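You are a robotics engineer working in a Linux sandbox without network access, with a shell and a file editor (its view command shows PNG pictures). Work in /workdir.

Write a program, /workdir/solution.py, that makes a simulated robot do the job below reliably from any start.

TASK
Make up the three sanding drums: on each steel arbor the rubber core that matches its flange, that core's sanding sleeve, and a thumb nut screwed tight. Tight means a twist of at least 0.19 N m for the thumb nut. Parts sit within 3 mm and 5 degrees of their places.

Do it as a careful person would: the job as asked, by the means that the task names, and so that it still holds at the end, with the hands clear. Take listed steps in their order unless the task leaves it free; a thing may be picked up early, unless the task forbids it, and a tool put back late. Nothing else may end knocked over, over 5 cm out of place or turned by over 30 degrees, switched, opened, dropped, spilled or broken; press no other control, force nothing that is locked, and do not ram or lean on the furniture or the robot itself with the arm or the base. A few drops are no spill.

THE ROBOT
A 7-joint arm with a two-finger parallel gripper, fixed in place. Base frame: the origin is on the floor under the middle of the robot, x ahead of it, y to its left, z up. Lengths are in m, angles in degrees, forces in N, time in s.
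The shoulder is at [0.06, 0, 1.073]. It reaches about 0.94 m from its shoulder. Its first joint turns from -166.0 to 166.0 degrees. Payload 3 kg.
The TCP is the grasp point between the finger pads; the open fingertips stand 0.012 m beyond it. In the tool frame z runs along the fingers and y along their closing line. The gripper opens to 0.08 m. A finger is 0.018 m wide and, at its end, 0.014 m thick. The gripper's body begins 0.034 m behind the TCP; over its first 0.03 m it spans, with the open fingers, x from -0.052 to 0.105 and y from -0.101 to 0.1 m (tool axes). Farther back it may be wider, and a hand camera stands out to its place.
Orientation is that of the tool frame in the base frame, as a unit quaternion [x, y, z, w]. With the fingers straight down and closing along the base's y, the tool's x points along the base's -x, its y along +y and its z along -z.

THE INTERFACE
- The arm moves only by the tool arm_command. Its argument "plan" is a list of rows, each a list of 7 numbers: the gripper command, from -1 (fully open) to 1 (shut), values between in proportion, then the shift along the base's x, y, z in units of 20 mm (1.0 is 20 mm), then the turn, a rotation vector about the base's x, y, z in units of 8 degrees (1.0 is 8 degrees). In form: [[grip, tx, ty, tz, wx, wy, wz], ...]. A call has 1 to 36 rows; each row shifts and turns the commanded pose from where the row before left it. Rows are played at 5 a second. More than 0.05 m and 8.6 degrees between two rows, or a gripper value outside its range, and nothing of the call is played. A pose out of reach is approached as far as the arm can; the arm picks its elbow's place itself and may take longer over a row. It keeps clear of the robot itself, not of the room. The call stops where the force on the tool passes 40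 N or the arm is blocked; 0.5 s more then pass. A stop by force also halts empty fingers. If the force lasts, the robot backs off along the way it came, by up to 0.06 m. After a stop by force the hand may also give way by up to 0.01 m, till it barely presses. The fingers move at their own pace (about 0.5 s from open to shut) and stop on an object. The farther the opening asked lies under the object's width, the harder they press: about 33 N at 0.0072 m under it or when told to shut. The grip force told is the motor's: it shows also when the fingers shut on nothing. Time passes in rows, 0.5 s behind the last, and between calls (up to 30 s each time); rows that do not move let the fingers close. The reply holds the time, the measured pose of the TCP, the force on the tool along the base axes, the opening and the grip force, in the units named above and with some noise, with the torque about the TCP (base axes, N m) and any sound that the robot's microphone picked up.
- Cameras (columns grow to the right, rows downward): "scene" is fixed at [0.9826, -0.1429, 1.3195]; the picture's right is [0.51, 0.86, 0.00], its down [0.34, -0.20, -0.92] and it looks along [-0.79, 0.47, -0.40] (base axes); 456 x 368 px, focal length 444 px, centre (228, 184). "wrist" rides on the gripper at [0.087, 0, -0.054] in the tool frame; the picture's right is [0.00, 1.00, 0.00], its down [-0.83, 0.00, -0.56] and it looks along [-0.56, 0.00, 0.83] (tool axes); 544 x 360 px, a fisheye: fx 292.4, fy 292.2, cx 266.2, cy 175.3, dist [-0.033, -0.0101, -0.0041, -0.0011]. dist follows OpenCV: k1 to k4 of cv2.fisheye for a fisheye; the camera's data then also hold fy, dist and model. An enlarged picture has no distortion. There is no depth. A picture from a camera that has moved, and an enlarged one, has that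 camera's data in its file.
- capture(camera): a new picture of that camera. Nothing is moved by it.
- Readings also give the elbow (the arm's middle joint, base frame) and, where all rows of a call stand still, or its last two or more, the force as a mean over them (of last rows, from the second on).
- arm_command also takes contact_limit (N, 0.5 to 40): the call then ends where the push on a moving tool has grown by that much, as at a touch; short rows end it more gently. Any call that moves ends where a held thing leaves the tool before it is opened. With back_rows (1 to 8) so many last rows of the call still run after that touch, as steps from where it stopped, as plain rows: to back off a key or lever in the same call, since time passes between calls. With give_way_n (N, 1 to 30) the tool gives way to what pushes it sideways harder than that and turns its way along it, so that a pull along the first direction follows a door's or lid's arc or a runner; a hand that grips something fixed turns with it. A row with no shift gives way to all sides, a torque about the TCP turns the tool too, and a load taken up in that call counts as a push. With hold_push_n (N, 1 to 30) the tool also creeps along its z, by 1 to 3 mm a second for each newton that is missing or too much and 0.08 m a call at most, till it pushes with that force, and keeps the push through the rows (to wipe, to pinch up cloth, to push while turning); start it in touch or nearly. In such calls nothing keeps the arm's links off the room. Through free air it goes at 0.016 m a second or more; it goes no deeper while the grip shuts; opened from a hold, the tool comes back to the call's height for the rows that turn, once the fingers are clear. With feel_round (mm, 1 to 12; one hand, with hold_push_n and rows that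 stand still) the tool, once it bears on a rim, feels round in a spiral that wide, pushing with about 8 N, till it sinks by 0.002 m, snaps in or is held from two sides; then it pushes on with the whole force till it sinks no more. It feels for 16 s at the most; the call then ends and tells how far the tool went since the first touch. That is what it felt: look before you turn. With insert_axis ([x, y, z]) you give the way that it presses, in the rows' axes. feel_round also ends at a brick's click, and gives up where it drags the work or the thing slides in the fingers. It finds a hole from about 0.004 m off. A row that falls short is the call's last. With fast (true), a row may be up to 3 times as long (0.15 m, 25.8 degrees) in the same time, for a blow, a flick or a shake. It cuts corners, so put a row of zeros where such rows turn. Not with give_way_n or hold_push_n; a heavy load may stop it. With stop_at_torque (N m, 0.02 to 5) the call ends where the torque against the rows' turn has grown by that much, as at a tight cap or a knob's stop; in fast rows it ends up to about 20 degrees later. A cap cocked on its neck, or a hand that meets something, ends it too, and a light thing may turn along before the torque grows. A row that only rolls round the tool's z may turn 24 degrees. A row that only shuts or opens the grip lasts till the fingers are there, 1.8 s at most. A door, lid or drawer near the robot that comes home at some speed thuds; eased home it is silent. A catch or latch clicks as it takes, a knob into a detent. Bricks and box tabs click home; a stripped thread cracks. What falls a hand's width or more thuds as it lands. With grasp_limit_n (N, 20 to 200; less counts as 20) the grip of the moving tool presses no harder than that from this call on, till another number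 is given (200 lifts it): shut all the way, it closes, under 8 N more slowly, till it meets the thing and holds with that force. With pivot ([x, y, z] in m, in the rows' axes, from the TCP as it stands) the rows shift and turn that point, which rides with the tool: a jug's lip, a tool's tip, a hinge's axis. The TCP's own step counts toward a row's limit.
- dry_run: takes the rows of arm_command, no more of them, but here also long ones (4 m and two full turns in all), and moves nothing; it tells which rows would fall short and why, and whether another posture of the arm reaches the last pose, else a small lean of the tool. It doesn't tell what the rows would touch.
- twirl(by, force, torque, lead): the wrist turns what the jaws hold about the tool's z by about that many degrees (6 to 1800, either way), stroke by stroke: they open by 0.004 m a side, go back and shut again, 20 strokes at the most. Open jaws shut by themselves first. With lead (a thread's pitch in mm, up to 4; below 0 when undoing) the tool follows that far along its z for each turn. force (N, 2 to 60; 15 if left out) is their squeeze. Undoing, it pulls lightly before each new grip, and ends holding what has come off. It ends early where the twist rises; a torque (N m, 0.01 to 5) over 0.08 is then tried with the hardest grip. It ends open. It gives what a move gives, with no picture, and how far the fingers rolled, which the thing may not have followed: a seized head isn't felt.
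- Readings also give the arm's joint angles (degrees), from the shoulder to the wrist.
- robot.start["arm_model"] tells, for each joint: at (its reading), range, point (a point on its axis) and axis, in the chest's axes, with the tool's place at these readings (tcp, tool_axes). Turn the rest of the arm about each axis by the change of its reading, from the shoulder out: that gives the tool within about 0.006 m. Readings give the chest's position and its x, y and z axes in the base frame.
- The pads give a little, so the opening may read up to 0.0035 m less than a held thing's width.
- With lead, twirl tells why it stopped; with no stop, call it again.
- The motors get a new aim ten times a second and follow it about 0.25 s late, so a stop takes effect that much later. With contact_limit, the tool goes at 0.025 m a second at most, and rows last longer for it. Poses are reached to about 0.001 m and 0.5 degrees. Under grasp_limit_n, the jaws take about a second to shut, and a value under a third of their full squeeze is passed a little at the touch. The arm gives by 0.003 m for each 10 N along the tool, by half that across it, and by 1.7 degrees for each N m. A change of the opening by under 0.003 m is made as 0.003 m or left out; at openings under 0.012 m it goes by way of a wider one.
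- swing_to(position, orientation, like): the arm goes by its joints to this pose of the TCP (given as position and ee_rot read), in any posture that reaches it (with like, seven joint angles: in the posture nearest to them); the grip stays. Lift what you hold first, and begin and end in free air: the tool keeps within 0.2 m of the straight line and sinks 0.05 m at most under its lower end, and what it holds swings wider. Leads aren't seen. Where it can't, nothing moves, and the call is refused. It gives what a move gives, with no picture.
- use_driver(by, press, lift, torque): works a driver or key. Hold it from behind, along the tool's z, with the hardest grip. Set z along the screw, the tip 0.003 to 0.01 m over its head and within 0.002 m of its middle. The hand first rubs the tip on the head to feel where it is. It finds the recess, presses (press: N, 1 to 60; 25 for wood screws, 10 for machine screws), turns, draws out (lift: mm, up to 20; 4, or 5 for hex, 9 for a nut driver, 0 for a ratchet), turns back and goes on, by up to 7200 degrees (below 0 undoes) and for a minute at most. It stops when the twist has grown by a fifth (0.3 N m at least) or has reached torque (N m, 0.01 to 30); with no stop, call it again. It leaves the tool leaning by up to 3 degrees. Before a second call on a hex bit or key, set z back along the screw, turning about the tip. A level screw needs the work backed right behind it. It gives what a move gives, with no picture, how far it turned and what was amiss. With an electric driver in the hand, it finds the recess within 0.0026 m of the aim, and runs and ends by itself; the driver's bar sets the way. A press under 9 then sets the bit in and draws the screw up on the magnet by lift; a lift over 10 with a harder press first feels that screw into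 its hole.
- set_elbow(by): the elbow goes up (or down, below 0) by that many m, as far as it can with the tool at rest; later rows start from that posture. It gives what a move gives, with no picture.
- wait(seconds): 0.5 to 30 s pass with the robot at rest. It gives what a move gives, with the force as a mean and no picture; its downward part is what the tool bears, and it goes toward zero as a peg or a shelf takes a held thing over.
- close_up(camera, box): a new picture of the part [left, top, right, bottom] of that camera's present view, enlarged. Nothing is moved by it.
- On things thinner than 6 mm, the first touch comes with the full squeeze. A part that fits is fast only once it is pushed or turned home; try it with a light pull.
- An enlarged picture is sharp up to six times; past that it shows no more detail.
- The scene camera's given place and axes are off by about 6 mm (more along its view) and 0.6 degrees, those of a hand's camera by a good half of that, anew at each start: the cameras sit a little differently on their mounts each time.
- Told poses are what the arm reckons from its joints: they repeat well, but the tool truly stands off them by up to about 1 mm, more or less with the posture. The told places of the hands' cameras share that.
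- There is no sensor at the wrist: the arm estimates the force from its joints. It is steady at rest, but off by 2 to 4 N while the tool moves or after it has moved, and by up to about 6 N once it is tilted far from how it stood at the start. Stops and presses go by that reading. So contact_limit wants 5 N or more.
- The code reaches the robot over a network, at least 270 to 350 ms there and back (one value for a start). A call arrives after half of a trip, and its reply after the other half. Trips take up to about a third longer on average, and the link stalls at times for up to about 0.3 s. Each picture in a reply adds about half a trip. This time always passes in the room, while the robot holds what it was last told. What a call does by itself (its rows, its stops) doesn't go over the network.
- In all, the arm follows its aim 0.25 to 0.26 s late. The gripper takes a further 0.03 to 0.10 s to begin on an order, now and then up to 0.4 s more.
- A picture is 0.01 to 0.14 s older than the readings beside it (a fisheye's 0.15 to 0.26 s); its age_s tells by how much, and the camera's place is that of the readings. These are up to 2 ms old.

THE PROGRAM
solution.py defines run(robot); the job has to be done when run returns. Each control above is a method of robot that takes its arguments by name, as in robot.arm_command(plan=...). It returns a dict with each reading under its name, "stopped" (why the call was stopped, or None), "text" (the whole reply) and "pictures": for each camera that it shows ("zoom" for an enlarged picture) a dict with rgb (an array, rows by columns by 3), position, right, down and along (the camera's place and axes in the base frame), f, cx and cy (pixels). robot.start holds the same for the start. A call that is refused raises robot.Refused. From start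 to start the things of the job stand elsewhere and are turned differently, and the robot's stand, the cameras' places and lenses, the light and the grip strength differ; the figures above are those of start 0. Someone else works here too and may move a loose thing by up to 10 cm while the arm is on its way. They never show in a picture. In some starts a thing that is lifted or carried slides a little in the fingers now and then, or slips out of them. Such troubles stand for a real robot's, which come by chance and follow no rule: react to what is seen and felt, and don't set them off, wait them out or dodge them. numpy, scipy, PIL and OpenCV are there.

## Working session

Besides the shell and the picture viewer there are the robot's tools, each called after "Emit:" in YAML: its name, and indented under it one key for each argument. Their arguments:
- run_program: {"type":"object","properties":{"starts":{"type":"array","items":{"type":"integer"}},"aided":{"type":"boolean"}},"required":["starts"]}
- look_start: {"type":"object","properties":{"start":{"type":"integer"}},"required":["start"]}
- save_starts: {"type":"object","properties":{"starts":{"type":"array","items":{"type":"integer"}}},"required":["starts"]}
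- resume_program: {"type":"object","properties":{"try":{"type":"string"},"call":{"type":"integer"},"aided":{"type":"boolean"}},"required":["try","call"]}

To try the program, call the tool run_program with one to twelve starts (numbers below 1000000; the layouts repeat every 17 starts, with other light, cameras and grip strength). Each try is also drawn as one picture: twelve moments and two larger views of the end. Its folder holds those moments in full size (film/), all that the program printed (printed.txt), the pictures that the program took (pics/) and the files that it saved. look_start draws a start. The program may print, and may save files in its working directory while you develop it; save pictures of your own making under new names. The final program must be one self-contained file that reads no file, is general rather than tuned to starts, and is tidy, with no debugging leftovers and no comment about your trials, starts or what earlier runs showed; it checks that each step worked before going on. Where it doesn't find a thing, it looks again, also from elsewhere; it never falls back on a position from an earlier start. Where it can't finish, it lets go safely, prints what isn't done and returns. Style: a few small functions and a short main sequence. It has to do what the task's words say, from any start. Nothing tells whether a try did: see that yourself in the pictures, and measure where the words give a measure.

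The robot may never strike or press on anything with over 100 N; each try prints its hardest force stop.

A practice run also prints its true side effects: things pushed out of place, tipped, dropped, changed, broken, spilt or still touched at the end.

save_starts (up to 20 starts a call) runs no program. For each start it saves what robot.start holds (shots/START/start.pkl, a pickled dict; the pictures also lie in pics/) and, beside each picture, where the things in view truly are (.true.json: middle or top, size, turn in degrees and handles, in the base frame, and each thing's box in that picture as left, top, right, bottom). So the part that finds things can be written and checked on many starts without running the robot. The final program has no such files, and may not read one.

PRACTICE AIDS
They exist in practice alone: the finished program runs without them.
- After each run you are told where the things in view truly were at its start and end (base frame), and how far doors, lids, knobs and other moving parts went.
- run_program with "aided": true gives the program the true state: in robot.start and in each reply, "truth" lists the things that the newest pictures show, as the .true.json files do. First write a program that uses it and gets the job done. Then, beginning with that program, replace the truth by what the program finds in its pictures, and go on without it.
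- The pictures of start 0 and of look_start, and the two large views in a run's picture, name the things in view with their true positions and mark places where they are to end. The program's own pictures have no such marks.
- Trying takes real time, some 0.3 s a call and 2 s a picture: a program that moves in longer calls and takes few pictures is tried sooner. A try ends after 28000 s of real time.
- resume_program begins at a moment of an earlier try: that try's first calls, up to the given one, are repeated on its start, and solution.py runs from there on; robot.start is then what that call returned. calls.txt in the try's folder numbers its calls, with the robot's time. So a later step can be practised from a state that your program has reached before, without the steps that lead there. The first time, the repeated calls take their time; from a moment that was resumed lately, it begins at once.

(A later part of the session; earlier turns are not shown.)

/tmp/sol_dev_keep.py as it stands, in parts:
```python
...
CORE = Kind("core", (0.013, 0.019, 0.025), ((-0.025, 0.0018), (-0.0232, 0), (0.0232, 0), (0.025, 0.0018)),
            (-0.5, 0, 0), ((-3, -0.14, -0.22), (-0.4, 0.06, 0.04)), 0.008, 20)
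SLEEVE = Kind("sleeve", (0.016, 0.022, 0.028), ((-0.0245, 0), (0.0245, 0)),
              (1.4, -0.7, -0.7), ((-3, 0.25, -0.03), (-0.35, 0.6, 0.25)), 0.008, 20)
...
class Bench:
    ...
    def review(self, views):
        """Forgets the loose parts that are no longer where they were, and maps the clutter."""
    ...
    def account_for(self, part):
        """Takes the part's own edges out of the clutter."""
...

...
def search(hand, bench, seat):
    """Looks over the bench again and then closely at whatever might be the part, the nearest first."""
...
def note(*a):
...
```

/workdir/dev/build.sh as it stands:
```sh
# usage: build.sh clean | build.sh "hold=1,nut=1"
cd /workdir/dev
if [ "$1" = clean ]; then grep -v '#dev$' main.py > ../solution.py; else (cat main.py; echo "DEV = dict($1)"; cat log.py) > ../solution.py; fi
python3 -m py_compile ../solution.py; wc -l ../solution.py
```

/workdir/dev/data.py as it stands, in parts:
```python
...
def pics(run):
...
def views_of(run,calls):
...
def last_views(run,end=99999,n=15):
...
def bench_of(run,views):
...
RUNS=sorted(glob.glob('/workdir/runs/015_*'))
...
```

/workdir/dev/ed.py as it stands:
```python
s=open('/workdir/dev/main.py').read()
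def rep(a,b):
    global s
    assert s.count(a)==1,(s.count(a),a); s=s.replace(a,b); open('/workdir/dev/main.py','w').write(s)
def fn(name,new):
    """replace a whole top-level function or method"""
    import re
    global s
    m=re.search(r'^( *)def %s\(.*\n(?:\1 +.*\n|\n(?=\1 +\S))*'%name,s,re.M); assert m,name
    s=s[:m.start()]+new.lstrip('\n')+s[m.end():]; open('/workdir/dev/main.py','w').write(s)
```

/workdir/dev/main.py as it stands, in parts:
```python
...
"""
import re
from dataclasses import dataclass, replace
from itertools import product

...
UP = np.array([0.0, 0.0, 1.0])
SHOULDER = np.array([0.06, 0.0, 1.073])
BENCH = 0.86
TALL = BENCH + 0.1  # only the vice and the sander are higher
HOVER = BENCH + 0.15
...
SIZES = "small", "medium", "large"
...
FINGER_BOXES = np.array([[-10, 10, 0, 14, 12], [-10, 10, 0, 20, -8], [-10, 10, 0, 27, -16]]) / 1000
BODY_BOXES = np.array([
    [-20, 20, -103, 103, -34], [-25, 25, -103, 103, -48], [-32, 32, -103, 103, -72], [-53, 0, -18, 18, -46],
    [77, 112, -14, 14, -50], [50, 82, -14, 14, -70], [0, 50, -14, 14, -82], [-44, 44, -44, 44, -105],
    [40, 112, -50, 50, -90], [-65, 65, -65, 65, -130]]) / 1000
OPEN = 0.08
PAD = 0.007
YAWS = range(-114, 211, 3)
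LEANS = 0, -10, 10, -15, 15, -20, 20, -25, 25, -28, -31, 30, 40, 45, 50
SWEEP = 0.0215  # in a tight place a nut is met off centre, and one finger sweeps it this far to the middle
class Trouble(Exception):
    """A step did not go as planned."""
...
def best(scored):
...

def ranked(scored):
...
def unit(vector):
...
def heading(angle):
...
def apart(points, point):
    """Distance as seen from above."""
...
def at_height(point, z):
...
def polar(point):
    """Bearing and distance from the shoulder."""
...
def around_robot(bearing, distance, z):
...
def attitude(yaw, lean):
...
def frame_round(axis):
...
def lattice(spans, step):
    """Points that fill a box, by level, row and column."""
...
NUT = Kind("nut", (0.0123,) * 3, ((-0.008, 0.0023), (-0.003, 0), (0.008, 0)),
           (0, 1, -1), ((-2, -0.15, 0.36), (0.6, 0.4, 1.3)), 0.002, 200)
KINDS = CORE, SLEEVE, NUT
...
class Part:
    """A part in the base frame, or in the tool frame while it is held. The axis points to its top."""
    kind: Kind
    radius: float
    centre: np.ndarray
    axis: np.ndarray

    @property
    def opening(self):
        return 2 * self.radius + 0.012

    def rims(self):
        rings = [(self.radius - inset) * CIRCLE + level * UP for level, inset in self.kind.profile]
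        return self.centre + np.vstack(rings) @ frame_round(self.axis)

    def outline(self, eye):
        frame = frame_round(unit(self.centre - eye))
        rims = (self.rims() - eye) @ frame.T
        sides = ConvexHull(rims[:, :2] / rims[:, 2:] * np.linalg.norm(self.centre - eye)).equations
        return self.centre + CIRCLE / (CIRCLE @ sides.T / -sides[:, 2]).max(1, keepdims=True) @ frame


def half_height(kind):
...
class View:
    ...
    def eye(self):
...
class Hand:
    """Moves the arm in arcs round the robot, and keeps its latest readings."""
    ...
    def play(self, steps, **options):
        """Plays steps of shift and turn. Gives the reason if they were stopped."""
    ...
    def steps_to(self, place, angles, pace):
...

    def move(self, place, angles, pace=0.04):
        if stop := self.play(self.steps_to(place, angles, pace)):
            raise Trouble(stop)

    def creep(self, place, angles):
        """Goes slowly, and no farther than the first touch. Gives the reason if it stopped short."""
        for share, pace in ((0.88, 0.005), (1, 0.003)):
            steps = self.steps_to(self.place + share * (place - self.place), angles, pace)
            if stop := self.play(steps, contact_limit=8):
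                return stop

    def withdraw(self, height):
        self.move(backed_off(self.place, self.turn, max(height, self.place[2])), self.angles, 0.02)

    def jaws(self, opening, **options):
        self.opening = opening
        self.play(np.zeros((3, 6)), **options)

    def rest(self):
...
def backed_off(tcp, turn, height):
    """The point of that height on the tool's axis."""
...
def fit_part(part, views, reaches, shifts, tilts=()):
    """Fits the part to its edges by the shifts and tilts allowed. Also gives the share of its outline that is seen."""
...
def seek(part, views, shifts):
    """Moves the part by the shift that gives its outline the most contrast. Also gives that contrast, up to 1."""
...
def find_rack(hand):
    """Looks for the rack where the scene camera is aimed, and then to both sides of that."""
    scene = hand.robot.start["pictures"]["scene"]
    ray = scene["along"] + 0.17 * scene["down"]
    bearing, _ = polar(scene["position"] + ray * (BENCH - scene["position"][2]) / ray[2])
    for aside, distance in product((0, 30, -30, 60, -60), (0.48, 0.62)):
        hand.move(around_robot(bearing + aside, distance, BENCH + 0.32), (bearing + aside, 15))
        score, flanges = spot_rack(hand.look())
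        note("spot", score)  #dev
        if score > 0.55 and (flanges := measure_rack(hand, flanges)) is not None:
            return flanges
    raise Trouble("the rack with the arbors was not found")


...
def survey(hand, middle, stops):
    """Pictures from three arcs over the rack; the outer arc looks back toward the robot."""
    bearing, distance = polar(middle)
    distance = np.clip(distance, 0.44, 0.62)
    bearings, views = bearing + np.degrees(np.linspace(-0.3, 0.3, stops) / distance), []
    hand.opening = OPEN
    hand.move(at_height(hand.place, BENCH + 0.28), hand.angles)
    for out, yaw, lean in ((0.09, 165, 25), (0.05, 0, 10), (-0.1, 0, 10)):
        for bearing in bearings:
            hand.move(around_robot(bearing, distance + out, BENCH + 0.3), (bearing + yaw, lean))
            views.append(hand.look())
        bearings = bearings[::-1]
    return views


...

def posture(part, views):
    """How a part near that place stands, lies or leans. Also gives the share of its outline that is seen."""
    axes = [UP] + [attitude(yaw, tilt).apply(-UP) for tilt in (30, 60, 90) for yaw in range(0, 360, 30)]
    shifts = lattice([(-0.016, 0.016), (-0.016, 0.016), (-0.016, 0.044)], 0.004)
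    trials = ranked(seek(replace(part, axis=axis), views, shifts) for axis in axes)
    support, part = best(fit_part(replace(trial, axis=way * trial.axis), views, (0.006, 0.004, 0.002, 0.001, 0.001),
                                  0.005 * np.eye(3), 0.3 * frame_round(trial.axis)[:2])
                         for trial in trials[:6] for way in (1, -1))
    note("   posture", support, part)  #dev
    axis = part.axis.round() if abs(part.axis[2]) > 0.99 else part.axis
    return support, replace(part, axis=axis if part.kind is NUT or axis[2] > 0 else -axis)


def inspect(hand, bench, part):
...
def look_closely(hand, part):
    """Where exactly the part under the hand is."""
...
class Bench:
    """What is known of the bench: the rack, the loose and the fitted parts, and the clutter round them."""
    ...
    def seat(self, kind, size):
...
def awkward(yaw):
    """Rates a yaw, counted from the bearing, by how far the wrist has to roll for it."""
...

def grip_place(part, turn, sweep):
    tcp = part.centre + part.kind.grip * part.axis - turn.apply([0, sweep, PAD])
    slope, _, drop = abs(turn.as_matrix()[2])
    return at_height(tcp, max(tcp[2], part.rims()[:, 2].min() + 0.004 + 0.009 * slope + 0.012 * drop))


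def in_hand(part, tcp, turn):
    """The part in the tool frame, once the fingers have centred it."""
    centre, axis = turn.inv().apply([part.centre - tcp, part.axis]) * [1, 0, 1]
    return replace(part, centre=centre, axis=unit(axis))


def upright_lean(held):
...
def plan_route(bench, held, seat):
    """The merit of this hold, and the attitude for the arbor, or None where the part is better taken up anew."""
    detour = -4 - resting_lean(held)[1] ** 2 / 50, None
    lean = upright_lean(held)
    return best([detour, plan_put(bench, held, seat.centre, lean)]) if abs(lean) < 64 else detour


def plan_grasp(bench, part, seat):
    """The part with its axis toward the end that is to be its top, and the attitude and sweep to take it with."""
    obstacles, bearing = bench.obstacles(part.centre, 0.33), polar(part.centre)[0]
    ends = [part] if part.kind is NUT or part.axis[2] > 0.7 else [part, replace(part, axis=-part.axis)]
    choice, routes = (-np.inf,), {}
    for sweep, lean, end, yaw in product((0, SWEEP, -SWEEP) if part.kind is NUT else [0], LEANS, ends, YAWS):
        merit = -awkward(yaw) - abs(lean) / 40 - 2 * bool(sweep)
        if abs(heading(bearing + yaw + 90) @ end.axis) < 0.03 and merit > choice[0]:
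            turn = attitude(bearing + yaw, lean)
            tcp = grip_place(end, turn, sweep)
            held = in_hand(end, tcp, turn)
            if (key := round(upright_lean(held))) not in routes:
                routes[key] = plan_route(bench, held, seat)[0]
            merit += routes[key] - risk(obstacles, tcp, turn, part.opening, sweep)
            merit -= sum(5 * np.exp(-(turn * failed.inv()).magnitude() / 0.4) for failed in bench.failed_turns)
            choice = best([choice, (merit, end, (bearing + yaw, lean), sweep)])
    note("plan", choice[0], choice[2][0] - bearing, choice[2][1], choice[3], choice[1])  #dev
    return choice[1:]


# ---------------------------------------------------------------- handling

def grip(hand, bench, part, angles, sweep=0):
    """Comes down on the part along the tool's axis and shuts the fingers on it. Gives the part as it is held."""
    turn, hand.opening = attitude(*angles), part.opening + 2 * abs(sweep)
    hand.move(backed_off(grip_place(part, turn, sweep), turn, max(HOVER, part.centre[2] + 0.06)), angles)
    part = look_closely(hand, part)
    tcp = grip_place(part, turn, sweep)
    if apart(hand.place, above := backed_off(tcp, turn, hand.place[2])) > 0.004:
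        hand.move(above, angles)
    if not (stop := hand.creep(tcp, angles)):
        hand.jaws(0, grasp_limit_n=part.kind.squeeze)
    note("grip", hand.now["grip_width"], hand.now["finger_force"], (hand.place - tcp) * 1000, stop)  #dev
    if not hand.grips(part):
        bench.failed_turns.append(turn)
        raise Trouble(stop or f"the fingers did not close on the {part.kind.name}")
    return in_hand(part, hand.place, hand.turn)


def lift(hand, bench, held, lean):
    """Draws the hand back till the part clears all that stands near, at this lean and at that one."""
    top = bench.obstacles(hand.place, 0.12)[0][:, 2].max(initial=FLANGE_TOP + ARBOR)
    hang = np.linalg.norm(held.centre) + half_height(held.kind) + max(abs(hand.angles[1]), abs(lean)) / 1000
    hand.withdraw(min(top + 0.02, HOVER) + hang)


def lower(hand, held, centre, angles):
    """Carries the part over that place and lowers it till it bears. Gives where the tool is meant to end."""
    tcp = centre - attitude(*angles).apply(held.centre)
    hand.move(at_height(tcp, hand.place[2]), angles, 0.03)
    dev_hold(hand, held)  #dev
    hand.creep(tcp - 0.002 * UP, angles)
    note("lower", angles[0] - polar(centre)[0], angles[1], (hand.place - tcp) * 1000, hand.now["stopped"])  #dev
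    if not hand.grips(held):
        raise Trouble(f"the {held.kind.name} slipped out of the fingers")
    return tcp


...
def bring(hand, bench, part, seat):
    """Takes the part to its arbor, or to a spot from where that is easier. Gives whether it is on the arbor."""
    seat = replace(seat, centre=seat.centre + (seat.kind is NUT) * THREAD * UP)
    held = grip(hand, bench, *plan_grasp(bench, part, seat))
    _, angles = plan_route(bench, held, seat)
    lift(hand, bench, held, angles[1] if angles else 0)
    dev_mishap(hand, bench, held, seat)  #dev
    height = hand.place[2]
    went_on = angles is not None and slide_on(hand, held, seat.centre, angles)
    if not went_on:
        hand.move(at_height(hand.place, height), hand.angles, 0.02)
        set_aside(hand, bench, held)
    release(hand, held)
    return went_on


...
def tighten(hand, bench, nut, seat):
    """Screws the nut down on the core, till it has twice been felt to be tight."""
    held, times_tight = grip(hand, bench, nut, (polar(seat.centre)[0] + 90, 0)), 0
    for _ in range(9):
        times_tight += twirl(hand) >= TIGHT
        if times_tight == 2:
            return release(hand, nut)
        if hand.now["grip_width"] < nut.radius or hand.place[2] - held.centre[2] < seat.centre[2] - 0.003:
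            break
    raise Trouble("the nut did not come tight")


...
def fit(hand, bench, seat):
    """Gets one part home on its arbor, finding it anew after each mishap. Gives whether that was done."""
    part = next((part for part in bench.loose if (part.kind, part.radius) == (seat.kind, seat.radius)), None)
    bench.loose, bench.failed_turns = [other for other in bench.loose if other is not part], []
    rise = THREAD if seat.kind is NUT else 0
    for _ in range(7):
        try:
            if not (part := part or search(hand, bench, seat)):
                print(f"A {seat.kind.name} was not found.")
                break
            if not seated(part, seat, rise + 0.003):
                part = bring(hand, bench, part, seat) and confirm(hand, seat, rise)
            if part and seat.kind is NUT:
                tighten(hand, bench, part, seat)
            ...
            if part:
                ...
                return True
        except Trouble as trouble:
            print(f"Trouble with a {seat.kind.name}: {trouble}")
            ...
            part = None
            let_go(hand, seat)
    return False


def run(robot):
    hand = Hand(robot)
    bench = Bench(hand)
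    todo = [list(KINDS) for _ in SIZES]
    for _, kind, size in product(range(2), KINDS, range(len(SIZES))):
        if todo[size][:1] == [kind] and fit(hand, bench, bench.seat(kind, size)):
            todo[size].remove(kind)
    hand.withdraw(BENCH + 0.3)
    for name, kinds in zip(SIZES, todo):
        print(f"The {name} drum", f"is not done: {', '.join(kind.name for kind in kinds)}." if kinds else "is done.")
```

```bash
cd /workdir/runs; for s in 3 4; do echo == $s; grep -v '^\S* \S* \(still\|spots\|rack\|core\|sleeve\|nut\)' 021_start$s/notes.txt | grep -B3 'TROUBLE the'  | cut -c1-150 | grep -v 'posture\|TROUBLE' | head -64; done; awk '$1>=590 && $1<=700' 021_start9/notes.txt | cut -c1-170
```

```text
== 3
619 1069 plan -16.1 171 0 -0.0215 <nut25 [510.9 150.7 872.4] tilt 90 err [-0.1 0.7 0.4] truetilt 90>
622 1074 close 0.623 <nut25 [511.2 150.7 872.4] tilt 90 err [0.2 0.7 0.4] truetilt 90> [0.4 -0.0 0.0]
624 1081 grip 0.0799 0.1 [-0.5 -0.5 12.6] the force on the tool changed by as much as was asked
--
681 1167 plan -18.1 171 0 0 <nut25 [513.7 140.8 872.3] tilt 90 err [0.7 0.8 0.3] truetilt 90>
684 1172 close 0.607 <nut25 [513.7 140.8 872.3] tilt 90 err [0.7 0.8 0.3] truetilt 90> [-0.0 -0.0 0.0]
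685 1177 grip 0.037 0.2 [0.3 0.3 41.7] the force on the tool changed by as much as was asked
--
742 1264 plan -23 171 10 0 <nut25 [513.6 140.9 872.5] tilt 90 err [0.6 0.9 0.5] truetilt 90>
745 1269 close 0.601 <nut25 [513.4 141.0 872.5] tilt 90 err [0.4 1.0 0.5] truetilt 90> [-0.2 0.1 0.0]
746 1275 grip 0.037 0.2 [-7.1 -1.9 41.9] the force on the tool changed by as much as was asked
803 1362 plan -25.4 -9 -15 0 <nut25 [513.4 140.6 872.1] tilt 90 err [0.4 0.6 0.1] truetilt 90>
806 1372 close 0.237 <nut25 [506.2 144.3 872.1] tilt 90 err [-6.8 4.3 0.1] truetilt 90> [-7.2 3.7 0.0]
863 1460 plan -25.2 -9 -15 0 <nut25 [513.4 140.8 872.2] tilt 90 err [0.4 0.8 0.2] truetilt 90>
866 1469 close 0.253 <nut25 [505.9 144.6 872.2] tilt 90 err [-7.1 4.6 0.2] truetilt 90> [-7.5 3.9 0.0]
923 1556 plan -25.2 -6 -15 0 <nut25 [513.4 140.8 872.2] tilt 90 err [0.4 0.8 0.2] truetilt 90>
926 1565 close 0.225 <nut25 [504.5 145.9 872.2] tilt 90 err [-8.5 5.9 0.2] truetilt 90> [-8.9 5.1 0.0]
== 4
243 372 plan -8.99 48 40 0 <core38 [571.0 453.9 878.9] tilt 90 err [-0.0 -0.1 0.9] truetilt 90>
246 380 close 0.844 <core38 [570.9 453.8 878.9] tilt 90 err [-0.1 -0.2 0.9] truetilt 90> [-0.1 -0.2 0.0]
248 388 grip 0.05 0.1 [-0.0 13.7 19.7] the force on the tool changed by as much as was asked
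--
376 588 plan -4.33 57 45 0 <core38 [493.6 497.9 878.4] tilt 89 err [-0.4 -0.1 0.4] truetilt 90>
379 596 close 0.915 <core38 [493.9 497.5 878.4] tilt 89 err [-0.1 -0.5 0.4] truetilt 90> [0.3 -0.4 0.0]
383 609 grip 0.0356 18.3 [0.1 0.2 -0.2] None
--
1038 1729 plan -0.617 156 10 0 <nut25 [554.2 153.5 867.1] tilt 0 err [0.2 -0.5 -0.9] truetilt 0>
1041 1734 close 0.609 <nut25 [554.3 153.7 867.1] tilt 0 err [0.3 -0.3 -0.9] truetilt 0> [0.0 0.2 0.0]
1044 1744 grip 0.0241 31 [0.4 0.2 0.4] None
--
1286 2152 plan -0.161 105 0 0 <nut25 [620.7 437.5 866.7] tilt 0 err [-0.3 -0.5 -1.3] truetilt 0>
1289 2158 close 0.574 <nut25 [620.3 438.0 866.7] tilt 0 err [-0.7 -0.0 -1.3] truetilt 0> [-0.4 0.5 0.0]
1292 2167 grip 0 24.1 [-0.1 -0.7 0.4] None
598 974 still 0.92 0.988 0.986 0.957 0.976 0.926
598 974 spots 0.914 [407.3 498.5 876.0] 0.854 [573.1 798.1 884.0] 0.654 [395.0 357.6 868.0] 0.6 [241.5 160.0 876.0] 0.499 [337.4 126.7 884.0]
607 995    posture 0.868 <core38 [405.0 498.7 878.9] tilt 90 err [-0.0 -0.3 0.9] truetilt 90>
607 995 plan -1.81 57 50 0 <core38 [405.0 498.7 878.9] tilt 90 err [-0.0 -0.3 0.9] truetilt 90>
610 1003 close 0.871 <core38 [404.8 499.4 878.9] tilt 90 err [-0.2 0.4 0.9] truetilt 90> [-0.2 0.7 0.0]
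614 1017 grip 0.0354 20.6 [0.1 -0.0 0.6] None
618 1026 hold <core38 [463.7 259.3 948.5] tilt 0 err [-11.3 -15.7 -17.5] truetilt 82> [4.7 -0.0 13.4] [-64.6 0.0 -76.4]
619 1028 lower 21 -40.2 [-0.4 0.5 32.9] the force on the tool changed by as much as was asked
620 1045 feel [-1.1 1.3 31.7] None ['chest axes: [[1.0, 0.0, 0.0002], [0.0, 1.0, 0.0002], [-0.0002, -0.0002, 1.0]]', 'stops so far: 1, the hardes
621 1047 on [-0.5 2.8 31.1] the force on the tool changed by as much as was asked
626 1054 confirm 0.00184 <core38 [463.7 258.4 909.0] tilt 0> [0.0 -0.0 0.0]
626 1054 TROUBLE the core is not seen in its place
674 1120 still 0.884 0.99 0.988 0.976 0.975 0.141
674 1120 spots 0.915 [518.1 390.2 884.0] 0.663 [395.0 357.6 868.0] 0.601 [337.4 126.7 884.0] 0.594 [241.5 160.0 868.0] 0.779 [576.1 798.1 884.0]
683 1140    posture 0.839 <core38 [512.4 391.1 887.2] tilt 113 err [0.4 0.1 1.2] truetilt 113>
683 1140 plan -3.07 111 40 0 <core38 [512.4 391.1 887.2] tilt 67 err [0.4 0.1 1.2] truetilt 113>
686 1147 close 0.903 <core38 [512.1 391.7 887.2] tilt 67 err [0.1 0.7 1.2] truetilt 113> [-0.3 0.6 0.0]
689 1158 grip 0.0362 21 [-0.4 -0.3 0.5] None
693 1167 hold <core38 [464.4 258.5 1027.3] tilt 0 err [0.4 -0.5 1.3] truetilt 179> [3.4 -0.0 14.7] [-44.7 -0.0 -89.4]
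695 1175 lower 30 -26.6 [0.3 -0.6 1.5] the force on the tool changed by as much as was asked
700 1182 confirm 0.981 <core38 [463.3 257.8 909.7] tilt 0 err [-0.7 -0.2 0.7] truetilt 180> [-0.4 -0.6 0.7]
700 1182 plan -0.08 54 0 0 <core50 [354.4 379.9 885.0] tilt 0 err [-0.6 -0.1 0.0] truetilt 0>
```

```bash
cd /workdir/runs; cat 021_start4/printed.txt | cut -c1-150; awk '$1>=1030' 021_start4/notes.txt | grep -v still | cut -c1-190 | tail -62; cd ../dev; python3 - <<'E'
from data import *
V=last_views('/workdir/runs/021_start4',n=40)
seen={}
for v in V:
    for t in v.truth or []: seen[(t['name'],tuple(np.round(t['centre'],2)))]=(t['centre'],t.get('tilt'))
for k,v in seen.items(): print(k[0],v)
E
```

```text
Trouble with a core: practice drop
Trouble with a core: practice drop
Trouble with a core: stopped in row 27: the force on the tool changed by as much as was asked; the commanded pose now lies on the row's line, as far a
Trouble with a core: stopped in row 16: the force on the tool passed its limit at 40 N (the readings are from after the stop); the commanded pose is n
Trouble with a core: practice drop
Trouble with a sleeve: practice drop
Trouble with a nut: practice drop
A nut was not found.
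Trouble with a nut: practice drop
Trouble with a nut: stopped in row 6: the held thing left the tool; the commanded pose is now the measured one
A nut was not found.
Trouble with a nut: practice drop
Trouble with a nut: the fingers did not close on the nut
A nut was not found.
A nut was not found.
The small drum is not done: nut.
The medium drum is not done: nut.
The large drum is done.
1045 1746 TROUBLE the held thing left the tool
1093 1808 spots 0.679 [752.0 -204.2 868.0] 0.678 [779.0 -198.2 876.0] 0.28 [734.1 35.8 876.0] 0.197 [719.1 5.8 868.0] 0.12 [740.1 -15.2 876.0]
1102 1830    posture 0.269 <nut25 [746.5 -200.9 882.7] tilt 72>
1111 1852    posture 0.178 <nut25 [761.0 -201.8 880.6] tilt 109>
1120 1873    posture 0.284 <nut25 [737.6 33.9 872.7] tilt 88>
1129 1894    posture 0.178 <nut25 [715.8 2.8 874.8] tilt 172>
1184 1961 spots 0.702 [752.0 -204.2 868.0] 0.713 [782.0 -198.2 876.0] 0.26 [737.1 29.8 868.0] 0.165 [719.1 8.8 868.0]
1193 1983    posture 0.273 <nut25 [746.5 -201.1 882.9] tilt 72>
1202 2005    posture 0.194 <nut25 [764.1 -202.9 882.3] tilt 71>
1211 2026    posture 0.278 <nut25 [740.3 34.9 873.2] tilt 87>
1220 2048    posture 0.192 <nut25 [716.4 -1.6 875.4] tilt 87>
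1220 2048 plan -0.0595 72 0 0 <nut25 [620.9 464.3 868.0] tilt 0 err [0.9 0.3 0.0] truetilt 0>
1223 2055 close 0.82 <nut25 [620.3 463.5 868.0] tilt 0 err [0.3 -0.5 0.0] truetilt 0> [-0.7 -0.8 0.0]
1226 2065 grip 0.0245 31.4 [0.4 -0.3 0.2] None
1228 2068 MISHAP
1229 2069 TROUBLE practice drop
1277 2132 spots 0.654 [620.1 437.8 868.0] 0.679 [752.0 -204.2 868.0] 0.676 [776.0 -198.2 876.0] 0.257 [737.1 29.8 868.0] 0.177 [719.1 8.8 868.0]
1286 2152    posture 0.833 <nut25 [620.7 437.5 866.7] tilt 1 err [-0.3 -0.5 -1.3] truetilt 0>
1286 2152 plan -0.161 105 0 0 <nut25 [620.7 437.5 866.7] tilt 0 err [-0.3 -0.5 -1.3] truetilt 0>
1289 2158 close 0.574 <nut25 [620.3 438.0 866.7] tilt 0 err [-0.7 -0.0 -1.3] truetilt 0> [-0.4 0.5 0.0]
1292 2167 grip 0 24.1 [-0.1 -0.7 0.4] None
1292 2167 TROUBLE the fingers did not close on the nut
1340 2234 spots 0.717 [695.2 476.8 868.0] 0.676 [770.0 -198.2 876.0] 0.678 [752.0 -204.2 868.0] 0.255 [737.1 29.8 868.0] 0.195 [719.1 5.8 868.0]
1349 2255    posture 0.811 <nut25 [694.3 476.8 871.5] tilt 177 err [0.3 -0.2 3.5] truetilt 0>
1349 2255 plan -6.76 -6 -31 0 <nut25 [694.3 476.8 871.5] tilt 180 err [0.3 -0.2 3.5] truetilt 0>
1352 2264 close 0.76 <nut25 [694.5 476.5 871.5] tilt 180 err [0.5 -0.5 3.5] truetilt 0> [0.2 -0.3 0.0]
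1356 2280 grip 0.0234 31.3 [-0.3 0.1 0.7] None
1358 2284 aside -0.0818 [494.1 407.8 874.4]
1361 2290 hold <nut25 [494.0 407.8 1056.1] tilt 99 err [-0.0 2.8 1.1] truetilt 81> [2.7 -0.0 11.9] [51.3 -0.0 85.8]
1363 2300 lower 48 50 [-0.1 0.1 -0.9] None
1411 2364 spots 0.589 [494.1 407.8 868.0] 0.679 [752.0 -204.2 868.0] 0.676 [776.0 -198.2 876.0] 0.279 [737.1 29.8 868.0] 0.2 [719.1 5.8 868.0]
1420 2384    posture 0.7 <nut25 [494.0 406.0 871.9] tilt 91 err [-0.0 -1.0 -1.1] truetilt 90>
1420 2384 plan -1.24 51 30 0 <nut25 [494.0 406.0 871.9] tilt 91 err [-0.0 -1.0 -1.1] truetilt 90>
1423 2391 close 0.629 <nut25 [493.9 406.0 871.9] tilt 91 err [-0.1 -1.0 -1.1] truetilt 90> [-0.1 0.1 0.0]
1426 2401 grip 0.0238 31.1 [-0.6 0.4 0.6] None
1430 2409 hold <nut25 [614.7 169.6 1034.3] tilt 0 err [-0.3 0.6 -0.7] truetilt 1> [1.5 -0.0 9.2] [-87.1 -0.0 -49.2]
1432 2415 lower 48 -60.5 [-0.0 0.3 -0.3] the force on the tool changed by as much as was asked
1433 2421 feel [-0.0 0.3 -0.3] it sank and bears again, or is held from two sides ['stops so far: 1, the hardest at 40 N', 'it sank and bears again, or is held from two sides
1438 2430 confirm 0.792 <nut25 [613.8 169.1 949.1] tilt 0 err [-0.2 -0.9 0.1] truetilt 0> [-0.3 -0.6 -0.4]
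1441 2433 confirm 0.795 <nut25 [613.8 169.1 949.2] tilt 0 err [-0.2 -0.9 0.2] truetilt 0> [-0.2 -0.6 -0.3]
1487 2493 spots 0.681 [755.0 -195.2 876.0] 0.674 [785.0 -198.2 876.0] 0.3 [734.1 35.8 876.0] 0.202 [719.1 5.8 868.0] 0.125 [740.1 -15.2 876.0]
1496 2516    posture 0.224 <nut25 [744.8 -200.6 878.9] tilt 102>
1505 2538    posture 0.244 <nut25 [771.6 -203.2 882.6] tilt 74>
1514 2559    posture 0.276 <nut25 [737.6 34.0 872.3] tilt 88>
1523 2581    posture 0.169 <nut25 [715.7 0.3 873.4] tilt 92>
1578 2650 spots 0.71 [779.0 -198.2 876.0] 0.705 [752.0 -204.2 868.0] 0.243 [737.1 29.8 868.0] 0.165 [716.1 8.8 868.0] 0.238 [704.0 -189.2 916.0]
1587 2674    posture 0.24 <nut25 [765.3 -202.6 882.2] tilt 73>
1596 2696    posture 0.253 <nut25 [746.4 -201.2 883.3] tilt 71>
1605 2717    posture 0.262 <nut25 [740.0 34.8 873.0] tilt 87>
1614 2739    posture 0.195 <nut25 [716.3 -2.2 875.5] tilt 87>
1623 2761    posture 0.112 <nut25 [720.2 -204.3 906.6] tilt 73>
1669 2822 spots 0.679 [752.0 -204.2 868.0] 0.678 [770.0 -198.2 876.0] 0.28 [734.1 35.8 876.0] 0.191 [719.1 5.8 868.0] 0.125 [770.1 -27.2 876.0]
1678 2844    posture 0.262 <nut25 [746.6 -201.5 880.6] tilt 78>
1687 2866    posture 0.236 <nut25 [752.3 -200.9 880.0] tilt 107>
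1696 2887    posture 0.291 <nut25 [737.6 33.9 872.0] tilt 89>
1705 2909    posture 0.205 <nut25 [716.1 -1.4 875.1] tilt 88>
1760 2976 spots 0.71 [755.0 -195.2 876.0] 0.287 [734.1 35.8 876.0] 0.214 [719.1 5.8 868.0] 0.134 [767.1 -21.2 884.0] 0.129 [740.1 -15.2 876.0]
1769 2998    posture 0.224 <nut25 [744.7 -200.6 878.7] tilt 102>
1778 3020    posture 0.289 <nut25 [737.5 33.8 872.7] tilt 88>
1787 3042    posture 0.183 <nut25 [715.2 3.8 874.4] tilt 83>
1796 3064    posture 0.222 <nut25 [775.4 -21.8 882.3] tilt 119>
1805 3086    posture 0.163 <nut25 [728.5 -24.8 879.0] tilt 26>
small drum core ([0.614, 0.335, 0.909], 0)
small sanding sleeve ([0.614, 0.335, 0.908], 0)
medium drum core ([0.614, 0.257, 0.909], 180)
medium sanding sleeve ([0.614, 0.258, 0.908], 0)
large drum core ([0.614, 0.169, 0.909], 0)
large sanding sleeve ([0.614, 0.169, 0.908], 0)
thumb nut ([0.614, 0.17, 0.949], 0)
thumb nut ([0.165, -0.115, 0.058], 90)
thumb nut ([1.234, 0.73, 0.013], 90)
finishing sponge ([0.78, -0.23, 0.876], None)
open wax tin ([0.75, 0.0, 0.871], 0)
wooden mallet ([0.86, -0.08, 0.89], 0)
sander switch ([0.895, 0.05, 0.915], None)
vice jaw ([0.434, -0.15, 0.93], None)
vice screw bar ([0.359, -0.15, 0.906], None)
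sanding disc ([0.926, 0.19, 0.99], None)
pencil ([0.705, 0.23, 0.864], 0)
pine offcut ([0.72, 0.4, 0.87], 0)
steel dish ([0.95, -0.22, 0.878], 0)
oil bottle cap ([1.1, -0.22, 1.043], 0)
dowel pin ([0.82, 0.406, 0.894], 0)
dowel pin ([0.808, 0.427, 0.894], 0)
dowel pin ([0.832, 0.427, 0.894], 0)
dowel tin ([0.82, 0.42, 0.88], 0)
rough spacer block ([0.755, 0.535, 0.87], 0)
rough spacer block ([0.759, 0.585, 0.87], 0)
rough spacer block ([0.751, 0.635, 0.87], 0)
rough spacer block ([0.749, 0.685, 0.87], 0)
tape measure ([0.715, 0.815, 0.893], 1)
```

```bash
cd /workdir/dev; cp main.py old/main_021.py; python3 - <<'E'
from ed import *
rep("import re\nfrom dataclasses", "import re\nfrom contextlib import suppress\nfrom dataclasses")
rep('''    @property
    def opening(self):
        return 2 * self.radius + 0.012
''', '''    @property
    def width(self):
        """How far it holds the fingers apart."""
        return 2 * self.radius * np.hypot(*self.axis[::2]) + 2 * half_height(self.kind) * abs(self.axis[1])

    @property
    def opening(self):
        return min(self.width + 0.012, OPEN)
''')
fn('grips', '''
    def grips(self, held):
        least = 2 * min(held.radius, half_height(held.kind)) if held.axis[1] else held.width
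        return least - 0.0045 < self.now["grip_width"] < held.width + 0.002
''')
fn('move', '''
    def move(self, place, angles, pace=0.04):
        """Goes as far toward that pose as the arm can."""
        if stop := self.play(self.steps_to(place, angles, pace)):
            raise Trouble(stop)

    def reach(self, place, angles, pace=0.04):
        self.move(place, angles, pace)
        if len(self.steps_to(place, angles, 0.008)) > 1:
            raise Trouble("the arm did not get where it had to")

    def recentre(self, bearing):
        """Goes high over the bench, and there puts the arm back in its plain posture, out of which it drifts."""
        place, angles = around_robot(bearing, 0.48, BENCH + 0.32), (bearing, 15)
        self.move(place, angles)
        self.now = self.robot.swing_to(position=place.tolist(), orientation=attitude(*angles).as_quat().tolist(),
                                       like=[float(bearing), 0, 0, 105, 0, 95, 0])
''')
rep("        self.move(backed_off(self.place, self.turn, max(height", "        self.reach(backed_off(self.place, self.turn, max(height")
rep('''    for aside, distance in product((0, 30, -30, 60, -60), (0.48, 0.62)):
''', '''    hand.recentre(bearing)
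    for aside, distance in product((0, 30, -30, 60, -60), (0.48, 0.62)):
''')
rep("    hand.move(at_height(hand.place, BENCH + 0.28), hand.angles)\n", "    hand.recentre(bearing)\n")
fn('posture', '''
def posture(part, views):
    """How a part near that place stands, lies or leans. Also gives the share of its outline that is seen."""
    axes = [UP] + [attitude(yaw, tilt).apply(-UP) for tilt in (30, 60, 90) for yaw in range(0, 360, 30)]
    shifts = lattice([(-0.016, 0.016), (-0.016, 0.016), (-0.016, 0.044)], 0.004)
    trials = ranked(seek(replace(part, axis=axis), views, shifts) for axis in axes)
    fits = [fit_part(replace(trial, axis=way * trial.axis), views, (0.006, 0.004, 0.002, 0.001, 0.001),
                     0.005 * np.eye(3), 0.3 * frame_round(trial.axis)[:2]) for trial in trials[:6] for way in (1, -1)]
    support, part = max(fits, key=lambda fit: fit[0] - 40 * min(abs(fit[1].bottom - BENCH), 0.004))
    note("   posture", support, part)  #dev
    axis = part.axis.round() if abs(part.axis[2]) > 0.99 else part.axis
    return support, replace(part, axis=axis if part.kind is NUT or axis[2] > 0 else -axis)
''')
rep('''    def rims(self):''', '''    @property
    def bottom(self):
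        return self.rims()[:, 2].min()

    def rims(self):''')
fn('risk', '''
def wrist_place(tcp, axes):
    flange = tcp - 0.207 * axes[:, 2]
    return flange + 0.088 * unit(axes[:, :2] @ ((SHOULDER - flange) @ axes[:, :2]))


def risk(obstacles, tcp, turn, opening, sweep=0):
    """Rates how hard the hand would meet things, or the ends of its reach, on its way along its axis to that pose."""
    (points, weights), axes = obstacles, turn.as_matrix()
    boxes = np.vstack([BODY_BOXES, FINGER_BOXES + [0, 0, opening / 2, opening / 2 + abs(sweep), 0]]).T
    wrists = np.array([wrist_place(place, axes) for place in (tcp, backed_off(tcp, turn, HOVER + 0.02))])
    stretch = np.linalg.norm(wrists - SHOULDER, axis=1)
    local = (points - tcp) @ axes
    near = (local[:, 2] < 0.03) & (abs(local[:, :2]).max(1) < 0.14)
    x, y, z = local[near].T[..., None]
    gaps = np.max([boxes[0] - x, x - boxes[1], boxes[2] - abs(y), abs(y) - boxes[3], z - boxes[4]], 0).clip(0)
    berths = np.where(points[near, 2] > TALL, 0.003, 0.001)
    lowest = tcp[2] + (BODY_BOXES[:, :2] * axes[2, 0] + BODY_BOXES[:, 4:] * axes[2, 2]).min()
    return (weights[near] @ np.exp(-gaps.min(1) / berths)
            + 0.3 * np.exp(-gaps[:, :len(BODY_BOXES)].min(initial=1) / 0.01)
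            + 0.3 * weights @ (np.linalg.norm(points - wrists[0], axis=1) < 0.08)
            + 30 * np.exp((BENCH - lowest) / 0.0015)
            + np.exp(max(stretch.max() - 0.7, 0.21 - stretch.min()) / 0.005))
''')
fn('grip_place', '''
def grip_place(part, turn, sweep):
    tcp = part.centre + turn.apply(part.kind.grip * turn.inv().apply(part.axis) * [1, 0, 1] - [0, sweep, PAD])
    slope, _, drop = abs(turn.as_matrix()[2])
    return at_height(tcp, max(tcp[2], part.bottom + 0.004 + 0.009 * slope + 0.012 * drop))
''')
fn('in_hand', '''
def in_hand(part, tcp, turn):
    """The part in the tool frame, once the fingers have centred it, and squared it unless it is taken askew."""
    centre, axis = turn.inv().apply([part.centre - tcp, part.axis])
    return replace(part, centre=centre * [1, 0, 1], axis=unit(axis * [1, abs(axis[1]) > 0.1, 1]))
''')
rep("if abs(lean) < 64 else detour", "if abs(lean) < 64 and not held.axis[1] else detour")
fn('plan_grasp', '''
def plan_grasp(bench, part, seat):
    """The part with its axis toward the end that is to be its top, and the attitude and sweep to take it with."""
    obstacles, bearing = bench.obstacles(part.centre, 0.33), polar(part.centre)[0]
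    ends = [part] if part.kind is NUT or part.axis[2] > 0.7 else [part, replace(part, axis=-part.axis)]
    choice, routes = (-np.inf,), {}
    for sweep, lean, end, yaw in product((0, SWEEP, -SWEEP) if part.kind is NUT else [0], LEANS, ends, YAWS):
        askew = abs(heading(bearing + yaw + 90) @ end.axis) > 0.03
        if (merit := -awkward(yaw) - abs(lean) / 40 - 2 * bool(sweep) - 2 * askew) > choice[0]:
            turn = attitude(bearing + yaw, lean)
            tcp = grip_place(end, turn, sweep)
            held = in_hand(end, tcp, turn)
            if (key := (round(upright_lean(held)), bool(held.axis[1]))) not in routes:
                routes[key] = plan_route(bench, held, seat)[0]
            merit += routes[key] - risk(obstacles, tcp, turn, held.opening, sweep)
            merit -= sum(5 * np.exp(-(turn * failed.inv()).magnitude() / 0.4) for failed in bench.failed_turns)
            choice = best([choice, (merit, end, (bearing + yaw, lean), sweep)])
    note("plan", choice[0], choice[2][0] - bearing, choice[2][1], choice[3], choice[1], "askew", heading(choice[2][0] + 90) @ choice[1].axis)  #dev
    return choice[1:]
''')
fn('grip', '''
def grip(hand, bench, part, angles, sweep=0):
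    """Comes down on the part along the tool's axis and shuts the fingers on it. Gives the part as it is held."""
    turn = attitude(*angles)
    tcp = grip_place(part, turn, sweep)
    bench.failed_turns.append(turn)  # till it has worked
    hand.opening = min(in_hand(part, tcp, turn).opening + 2 * abs(sweep), OPEN)
    hand.reach(backed_off(tcp, turn, max(HOVER, part.centre[2] + 0.06)), angles)
    part = look_closely(hand, part)
    tcp = grip_place(part, turn, sweep)
    if apart(hand.place, above := backed_off(tcp, turn, hand.place[2])) > 0.004:
        hand.reach(above, angles)
    if stop := hand.creep(tcp, angles):
        note("grip stopped", (hand.place - tcp) * 1000)  #dev
        raise Trouble(stop)
    hand.jaws(0, grasp_limit_n=part.kind.squeeze)
    note("grip", hand.now["grip_width"], hand.now["finger_force"], (hand.place - tcp) * 1000)  #dev
    if not hand.grips(held := in_hand(part, hand.place, hand.turn)):
        raise Trouble(f"the fingers did not close on the {part.kind.name}")
    bench.failed_turns.pop()
    return held
''')
rep("min(top + 0.02, HOVER)", "min(top + 0.025, HOVER)")
rep("    hand.move(at_height(tcp, hand.place[2]), angles, 0.03)", "    hand.reach(at_height(tcp, hand.place[2]), angles, 0.03)")
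fn('release', '''
def release(hand):
    hand.jaws(hand.opening or min(hand.now["grip_width"] + 0.013, OPEN))
    hand.withdraw(HOVER + max(-hand.angles[1] - 25, 0) / 500)
''')
rep("    held = grip(hand, bench, *plan_grasp", "    hand.recentre(polar(bench.middle)[0])\n    held = grip(hand, bench, *plan_grasp")
rep("        hand.move(at_height(hand.place, height), hand.angles, 0.02)", "        hand.reach(at_height(hand.place, height), hand.angles, 0.02)")
rep("    release(hand, held)\n", "    release(hand)\n")
rep("return release(hand, nut)", "return release(hand)")
fn('let_go', '''
def let_go(hand):
    """Sets down what the hand may still hold, and gets as clear as it can."""
    with suppress(Trouble, hand.robot.Refused):
        if not hand.opening and hand.now["grip_width"] > 0.008:
            hand.creep(at_height(hand.place, BENCH + 0.016), hand.angles)
        release(hand)
''')
rep("        except Trouble as trouble:", "        except (Trouble, hand.robot.Refused) as trouble:")
rep("let_go(hand, seat)", "let_go(hand)")
fn('run', '''
def run(robot):
    hand, todo = Hand(robot), [list(KINDS) for _ in SIZES]
    try:
        bench = Bench(hand)
        for _, kind, size in product(range(2), KINDS, range(len(SIZES))):
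            if todo[size][:1] == [kind] and fit(hand, bench, bench.seat(kind, size)):
                todo[size].remove(kind)
        hand.recentre(polar(bench.middle)[0])
    except (Trouble, robot.Refused) as trouble:
        print(f"Stopped: {trouble}")
    for name, kinds in zip(SIZES, todo):
        print(f"The {name} drum", f"is not done: {', '.join(kind.name for kind in kinds)}." if kinds else "is done.")
''')
E
cat > t_post.py <<'E'
from data import *
m=sys.modules['m']
for d in sorted(glob.glob('/workdir/runs/02[01]_*')):
    L=open(d+'/notes.txt').read().split('\n'); seen=set()
    for l in L:
        r=re.match(r'(\d+) \d+ +posture ([\d.]+) <nut25 \[(.*?)\] tilt (\d+) err \[(.*?)\] truetilt (\d+)',l)
        if not r: continue
        c=np.array(r[3].split(),float)/1000; key=tuple(np.round(c-np.array(r[5].split(),float)/1000,3))
        if key in seen: continue
        seen.add(key)
        V=last_views(d,int(r[1]),3); print(d[-8:],r[1],'was',r[2],r[4],end=' ')
        posture(Part(NUT,0.0123,at_height(c,0.868),UP),V)
E
python3 t_post.py
```

```text
_start13 538 was 0.704 4    posture 0.2 <nut25 [678.2 148.7 897.9] tilt 146>
0_start2 328 was 0.762 1    posture 0.74 <nut25 [566.8 280.0 867.0] tilt 4 err [-0.2 -0.0 -1.0] truetilt 0>
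1_start3 619 was 0.577 90    posture 0.577 <nut25 [510.9 150.7 872.4] tilt 90 err [-0.1 0.7 0.4] truetilt 90>
1_start3 681 was 0.554 90    posture 0.554 <nut25 [513.7 140.8 872.3] tilt 90 err [0.7 0.8 0.3] truetilt 90>
1_start3 994 was 0.733 177    posture 0.715 <nut25 [478.1 258.6 869.4] tilt 172 err [0.1 0.6 1.4] truetilt 180>
1_start3 1064 was 0.684 89    posture 0.685 <nut25 [444.3 339.7 873.3] tilt 89 err [-0.7 0.7 0.3] truetilt 90>
1_start4 1038 was 0.772 2    posture 0.766 <nut25 [554.3 153.5 867.1] tilt 1 err [0.3 -0.5 -0.9] truetilt 0>
1_start4 1286 was 0.833 1    posture 0.826 <nut25 [620.7 437.5 866.8] tilt 1 err [-0.3 -0.5 -1.2] truetilt 0>
1_start4 1349 was 0.811 177    posture 0.8 <nut25 [694.3 476.7 866.9] tilt 1 err [0.3 -0.3 -1.1] truetilt 0>
1_start4 1420 was 0.7 91    posture 0.694 <nut25 [494.0 405.9 871.9] tilt 91 err [-0.0 -1.1 -1.1] truetilt 90>
1_start5 809 was 0.759 178    posture 0.739 <nut25 [436.8 71.4 867.1] tilt 1 err [-0.2 0.4 -0.9] truetilt 0>
1_start5 885 was 0.75 173    posture 0.73 <nut25 [370.5 146.1 869.0] tilt 173 err [-0.5 0.1 1.0] truetilt 180>
1_start8 942 was 0.713 2    posture 0.698 <nut25 [373.1 156.4 867.4] tilt 4 err [0.1 0.4 -0.6] truetilt 0>
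1_start8 1030 was 0.703 167    posture 0.697 <nut25 [494.3 380.2 869.8] tilt 167 err [0.3 0.2 1.8] truetilt 180>
1_start8 1109 was 0.569 95    posture 0.576 <nut25 [436.4 -57.6 872.5] tilt 96 err [1.4 -0.6 -0.5] truetilt 90>
1_start8 1179 was 0.663 89    posture 0.661 <nut25 [346.8 397.3 873.3] tilt 89 err [-0.2 0.3 0.3] truetilt 90>
1_start8 1243 was 0.698 167    posture 0.693 <nut25 [371.8 301.8 869.6] tilt 171 err [0.8 -0.2 1.6] truetilt 180>
1_start8 1313 was 0.641 88    posture 0.644 <nut25 [346.5 369.9 873.2] tilt 88 err [0.5 -0.1 0.2] truetilt 90>
1_start9 1289 was 0.749 2    posture 0.754 <nut25 [512.7 418.2 867.4] tilt 1 err [-0.3 0.2 -0.6] truetilt 0>
```

```bash
cd /workdir/dev; cat > t_plan.py <<'E'
from data import *
m=sys.modules['m']; m.note=lambda *a:0
runs=RUNS+['/workdir/runs/021_start%d'%i for i in (0,5,8)]
for d in runs[int(sys.argv[1])::2]:
    C=[c for c,f in sorted(pics(d).items()) if c<100 and 'box' not in pickle.load(open(f,'rb'))['kw']]
    V=views_of(d,C[1:16]); b=bench_of(d,V); out=[]; t0=time.time()
    for kind in KINDS:
        for size in range(3):
            seat=b.seat(kind,size)
            p=next((p for p in b.loose if (p.kind,p.radius)==(kind,seat.radius)),None)
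            if not p: out.append('MISSING'); continue
            b.loose.remove(p); got=[]; m.note=lambda *a: got.append(a)
            plan_grasp(b,p,seat); m.note=lambda *a:0
            g=got[0]; out.append('%.1f(%d,%d%s)'%(g[1],g[2],g[3],'s' if g[4] else '')); b.fitted.append(seat)
    print(d[-7:],*out,'%.0fs'%(time.time()-t0))
E
python3 t_plan.py 0 > /tmp/a.txt & python3 t_plan.py 1 > /tmp/b.txt; wait; cat /tmp/a.txt /tmp/b.txt
cat > t_plan2.py <<'E'
from data import *
m=sys.modules['m']; say=m.note
for d,call,kind,size,fitted in (('021_start5',160,CORE,0,0),('021_start9',160,CORE,0,0),('021_start3',619,NUT,0,6),('021_start3',681,NUT,0,6),('021_start4',243,CORE,1,1),('021_start5',637,SLEEVE,1,3)):
    d='/workdir/runs/'+d; m.note=lambda *a:0
    C=[c for c,f in sorted(pics(d).items()) if c<call and 'box' not in pickle.load(open(f,'rb'))['kw']]
    V=views_of(d,C[1:16]); b=bench_of(d,V)
    b.fitted=[b.seat(k,s) for k in KINDS for s in range(3)][:fitted]
    b.review(views_of(d,C[-15:]))
    V=last_views(d,call,3); seat=b.seat(kind,size)
    l=[l for l in open(d+'/notes.txt') if l.startswith('%d '%call) and 'posture' in l][0]
    c=np.array(re.search(r'\[(.*?)\]',l)[1].split(),float)/1000
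    _,p=posture(replace(seat,centre=c),V); b.account_for(p); m.note=say
    t0=time.time(); plan_grasp(b,p,seat); print('   %.0fs'%(time.time()-t0),(p.centre-b.middle)@b.axes.T*1000,p.axis@b.axes.T)
E
python3 t_plan2.py
```

```text
_start1 -0.1(45,0) -0.1(48,0) -0.3(45,-10) -0.2(-18,0) -0.2(-3,0) -0.4(27,-10) -0.2(48,0) -0.4(66,0) -1.7(-9,10) 4s
start12 -0.1(48,0) -0.1(42,0) -0.2(114,0) -0.1(39,0) -0.1(33,0) -0.1(39,0) -0.7(180,10) -0.8(3,-10) -0.3(75,0) 3s
start16 -0.1(42,0) -0.2(-21,0) -0.1(45,0) -0.1(54,0) -0.6(174,-10) -0.1(24,0) -0.7(156,10) -0.6(150,0) -0.3(45,0) 3s
_start3 -0.1(45,0) -0.1(45,0) -0.1(15,0) -1.0(9,-28) -0.1(45,0) -0.2(0,0) -0.2(9,0) -0.4(111,0) -1.2(-21,10) 5s
_start6 -0.1(63,0) -0.1(44,0) -0.2(-24,0) -0.1(57,0) -0.1(15,0) -0.2(0,0) -0.4(36,0) -0.4(44,0) -0.5(-18,0) 2s
_start9 -0.1(45,0) -0.1(6,0) -0.1(54,0) -0.2(-33,0) -0.1(45,0) -0.3(45,0) -0.3(-15,0) -0.5(-9,0) -0.4(-30,0) 2s
_start5 -0.2(3,0) -0.1(45,0) -0.2(120,0) -0.1(6,0) -0.2(9,0) -0.1(42,0) -0.3(54,0) -0.4(-9,0) -0.9(-27,-15) 3s
start11 -0.1(66,0) -0.1(45,0) -0.1(9,0) -0.3(33,0) -0.1(33,0) -0.1(27,0) -0.9(3,-15) -0.8(3,-10) -0.4(90,0) 4s
start13 -0.1(18,0) -0.1(42,0) -0.5(0,-10) -0.1(69,0) -2.4(12,-31) -0.1(69,0) -0.3(-30,0) -1.0(156,0) -0.4(-6,0) 5s
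_start2 -0.1(45,0) -0.8(9,-25) -0.2(6,0) -0.1(-15,0) -0.2(45,0) -0.1(45,0) -0.2(-12,0) -0.4(27,0) -1.2(-27,-25) 4s
_start4 -0.2(-27,0) -0.4(51,-10) -0.1(44,0) -0.1(45,0) -0.2(45,0) -0.2(147,0) -0.2(9,0) -0.4(39,0) -0.4(101,0) 2s
_start7 -0.4(-12,-10) -0.1(45,0) -0.1(45,0) -0.1(45,0) -0.1(60,0) -0.1(30,0) -7.0(24,-31s) -0.5(-3,0) -0.6(180,0) 9s
_start0 -0.1(27,0) -0.1(59,0) -0.1(45,0) -0.2(45,0) -0.2(60,0) -0.1(72,0) -0.2(-6,0) -0.5(-18,0) -0.3(45,0) 2s
_start8 -0.1(45,0) -0.1(63,0) -0.1(45,0) -0.2(62,0) -0.3(-51,0) -0.2(45,0) -0.3(111,0) -1.0(141,10) -0.4(54,0) 3s
plan -6.72 9 -10 0 <core26 [446.0 193.8 872.8] tilt 90 err [0.0 0.8 -0.2] truetilt 90> askew 0.578
   2s [-35.74 -67.92  12.79] [ 0.   -1.    0.01]
plan -6.61 99 0 0 <core26 [384.2 353.9 873.7] tilt 91 err [0.2 -0.1 0.7] truetilt 90> askew -0.897
   3s [-95.3  -79.75  13.68] [ 0.51 -0.86  0.01]
plan -12 150 10 0 <nut25 [510.9 150.7 872.4] tilt 90 err [-0.1 0.7 0.4] truetilt 90> askew 0.343
   5s [  7.9  -52.95  12.35] [ 0.15 -0.99  0.  ]
plan -14.7 159 0 -0.0215 <nut25 [513.7 140.8 872.3] tilt 90 err [0.7 0.8 0.3] truetilt 90> askew 0.224
   4s [ 17.77 -50.05  12.3 ] [ 0.16 -0.99 -0.  ]
plan -6.13 6 0 0 <core38 [571.0 454.0 878.9] tilt 90 err [-0.0 -0.0 0.9] truetilt 90> askew 0.682
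   2s [-196.16  -43.17   18.91] [1.   0.01 0.  ]
plan -6.1 54 0 0 <sleeve44 [442.1 -6.0 881.4] tilt 90 err [0.1 -0.0 0.4] truetilt 90> askew 0.936
   3s [164.05 -71.98  21.41] [-0.84 -0.54  0.01]
```

```bash
cd /workdir; sh dev/build.sh "nut=1"
```

```text
971 ../solution.py
```

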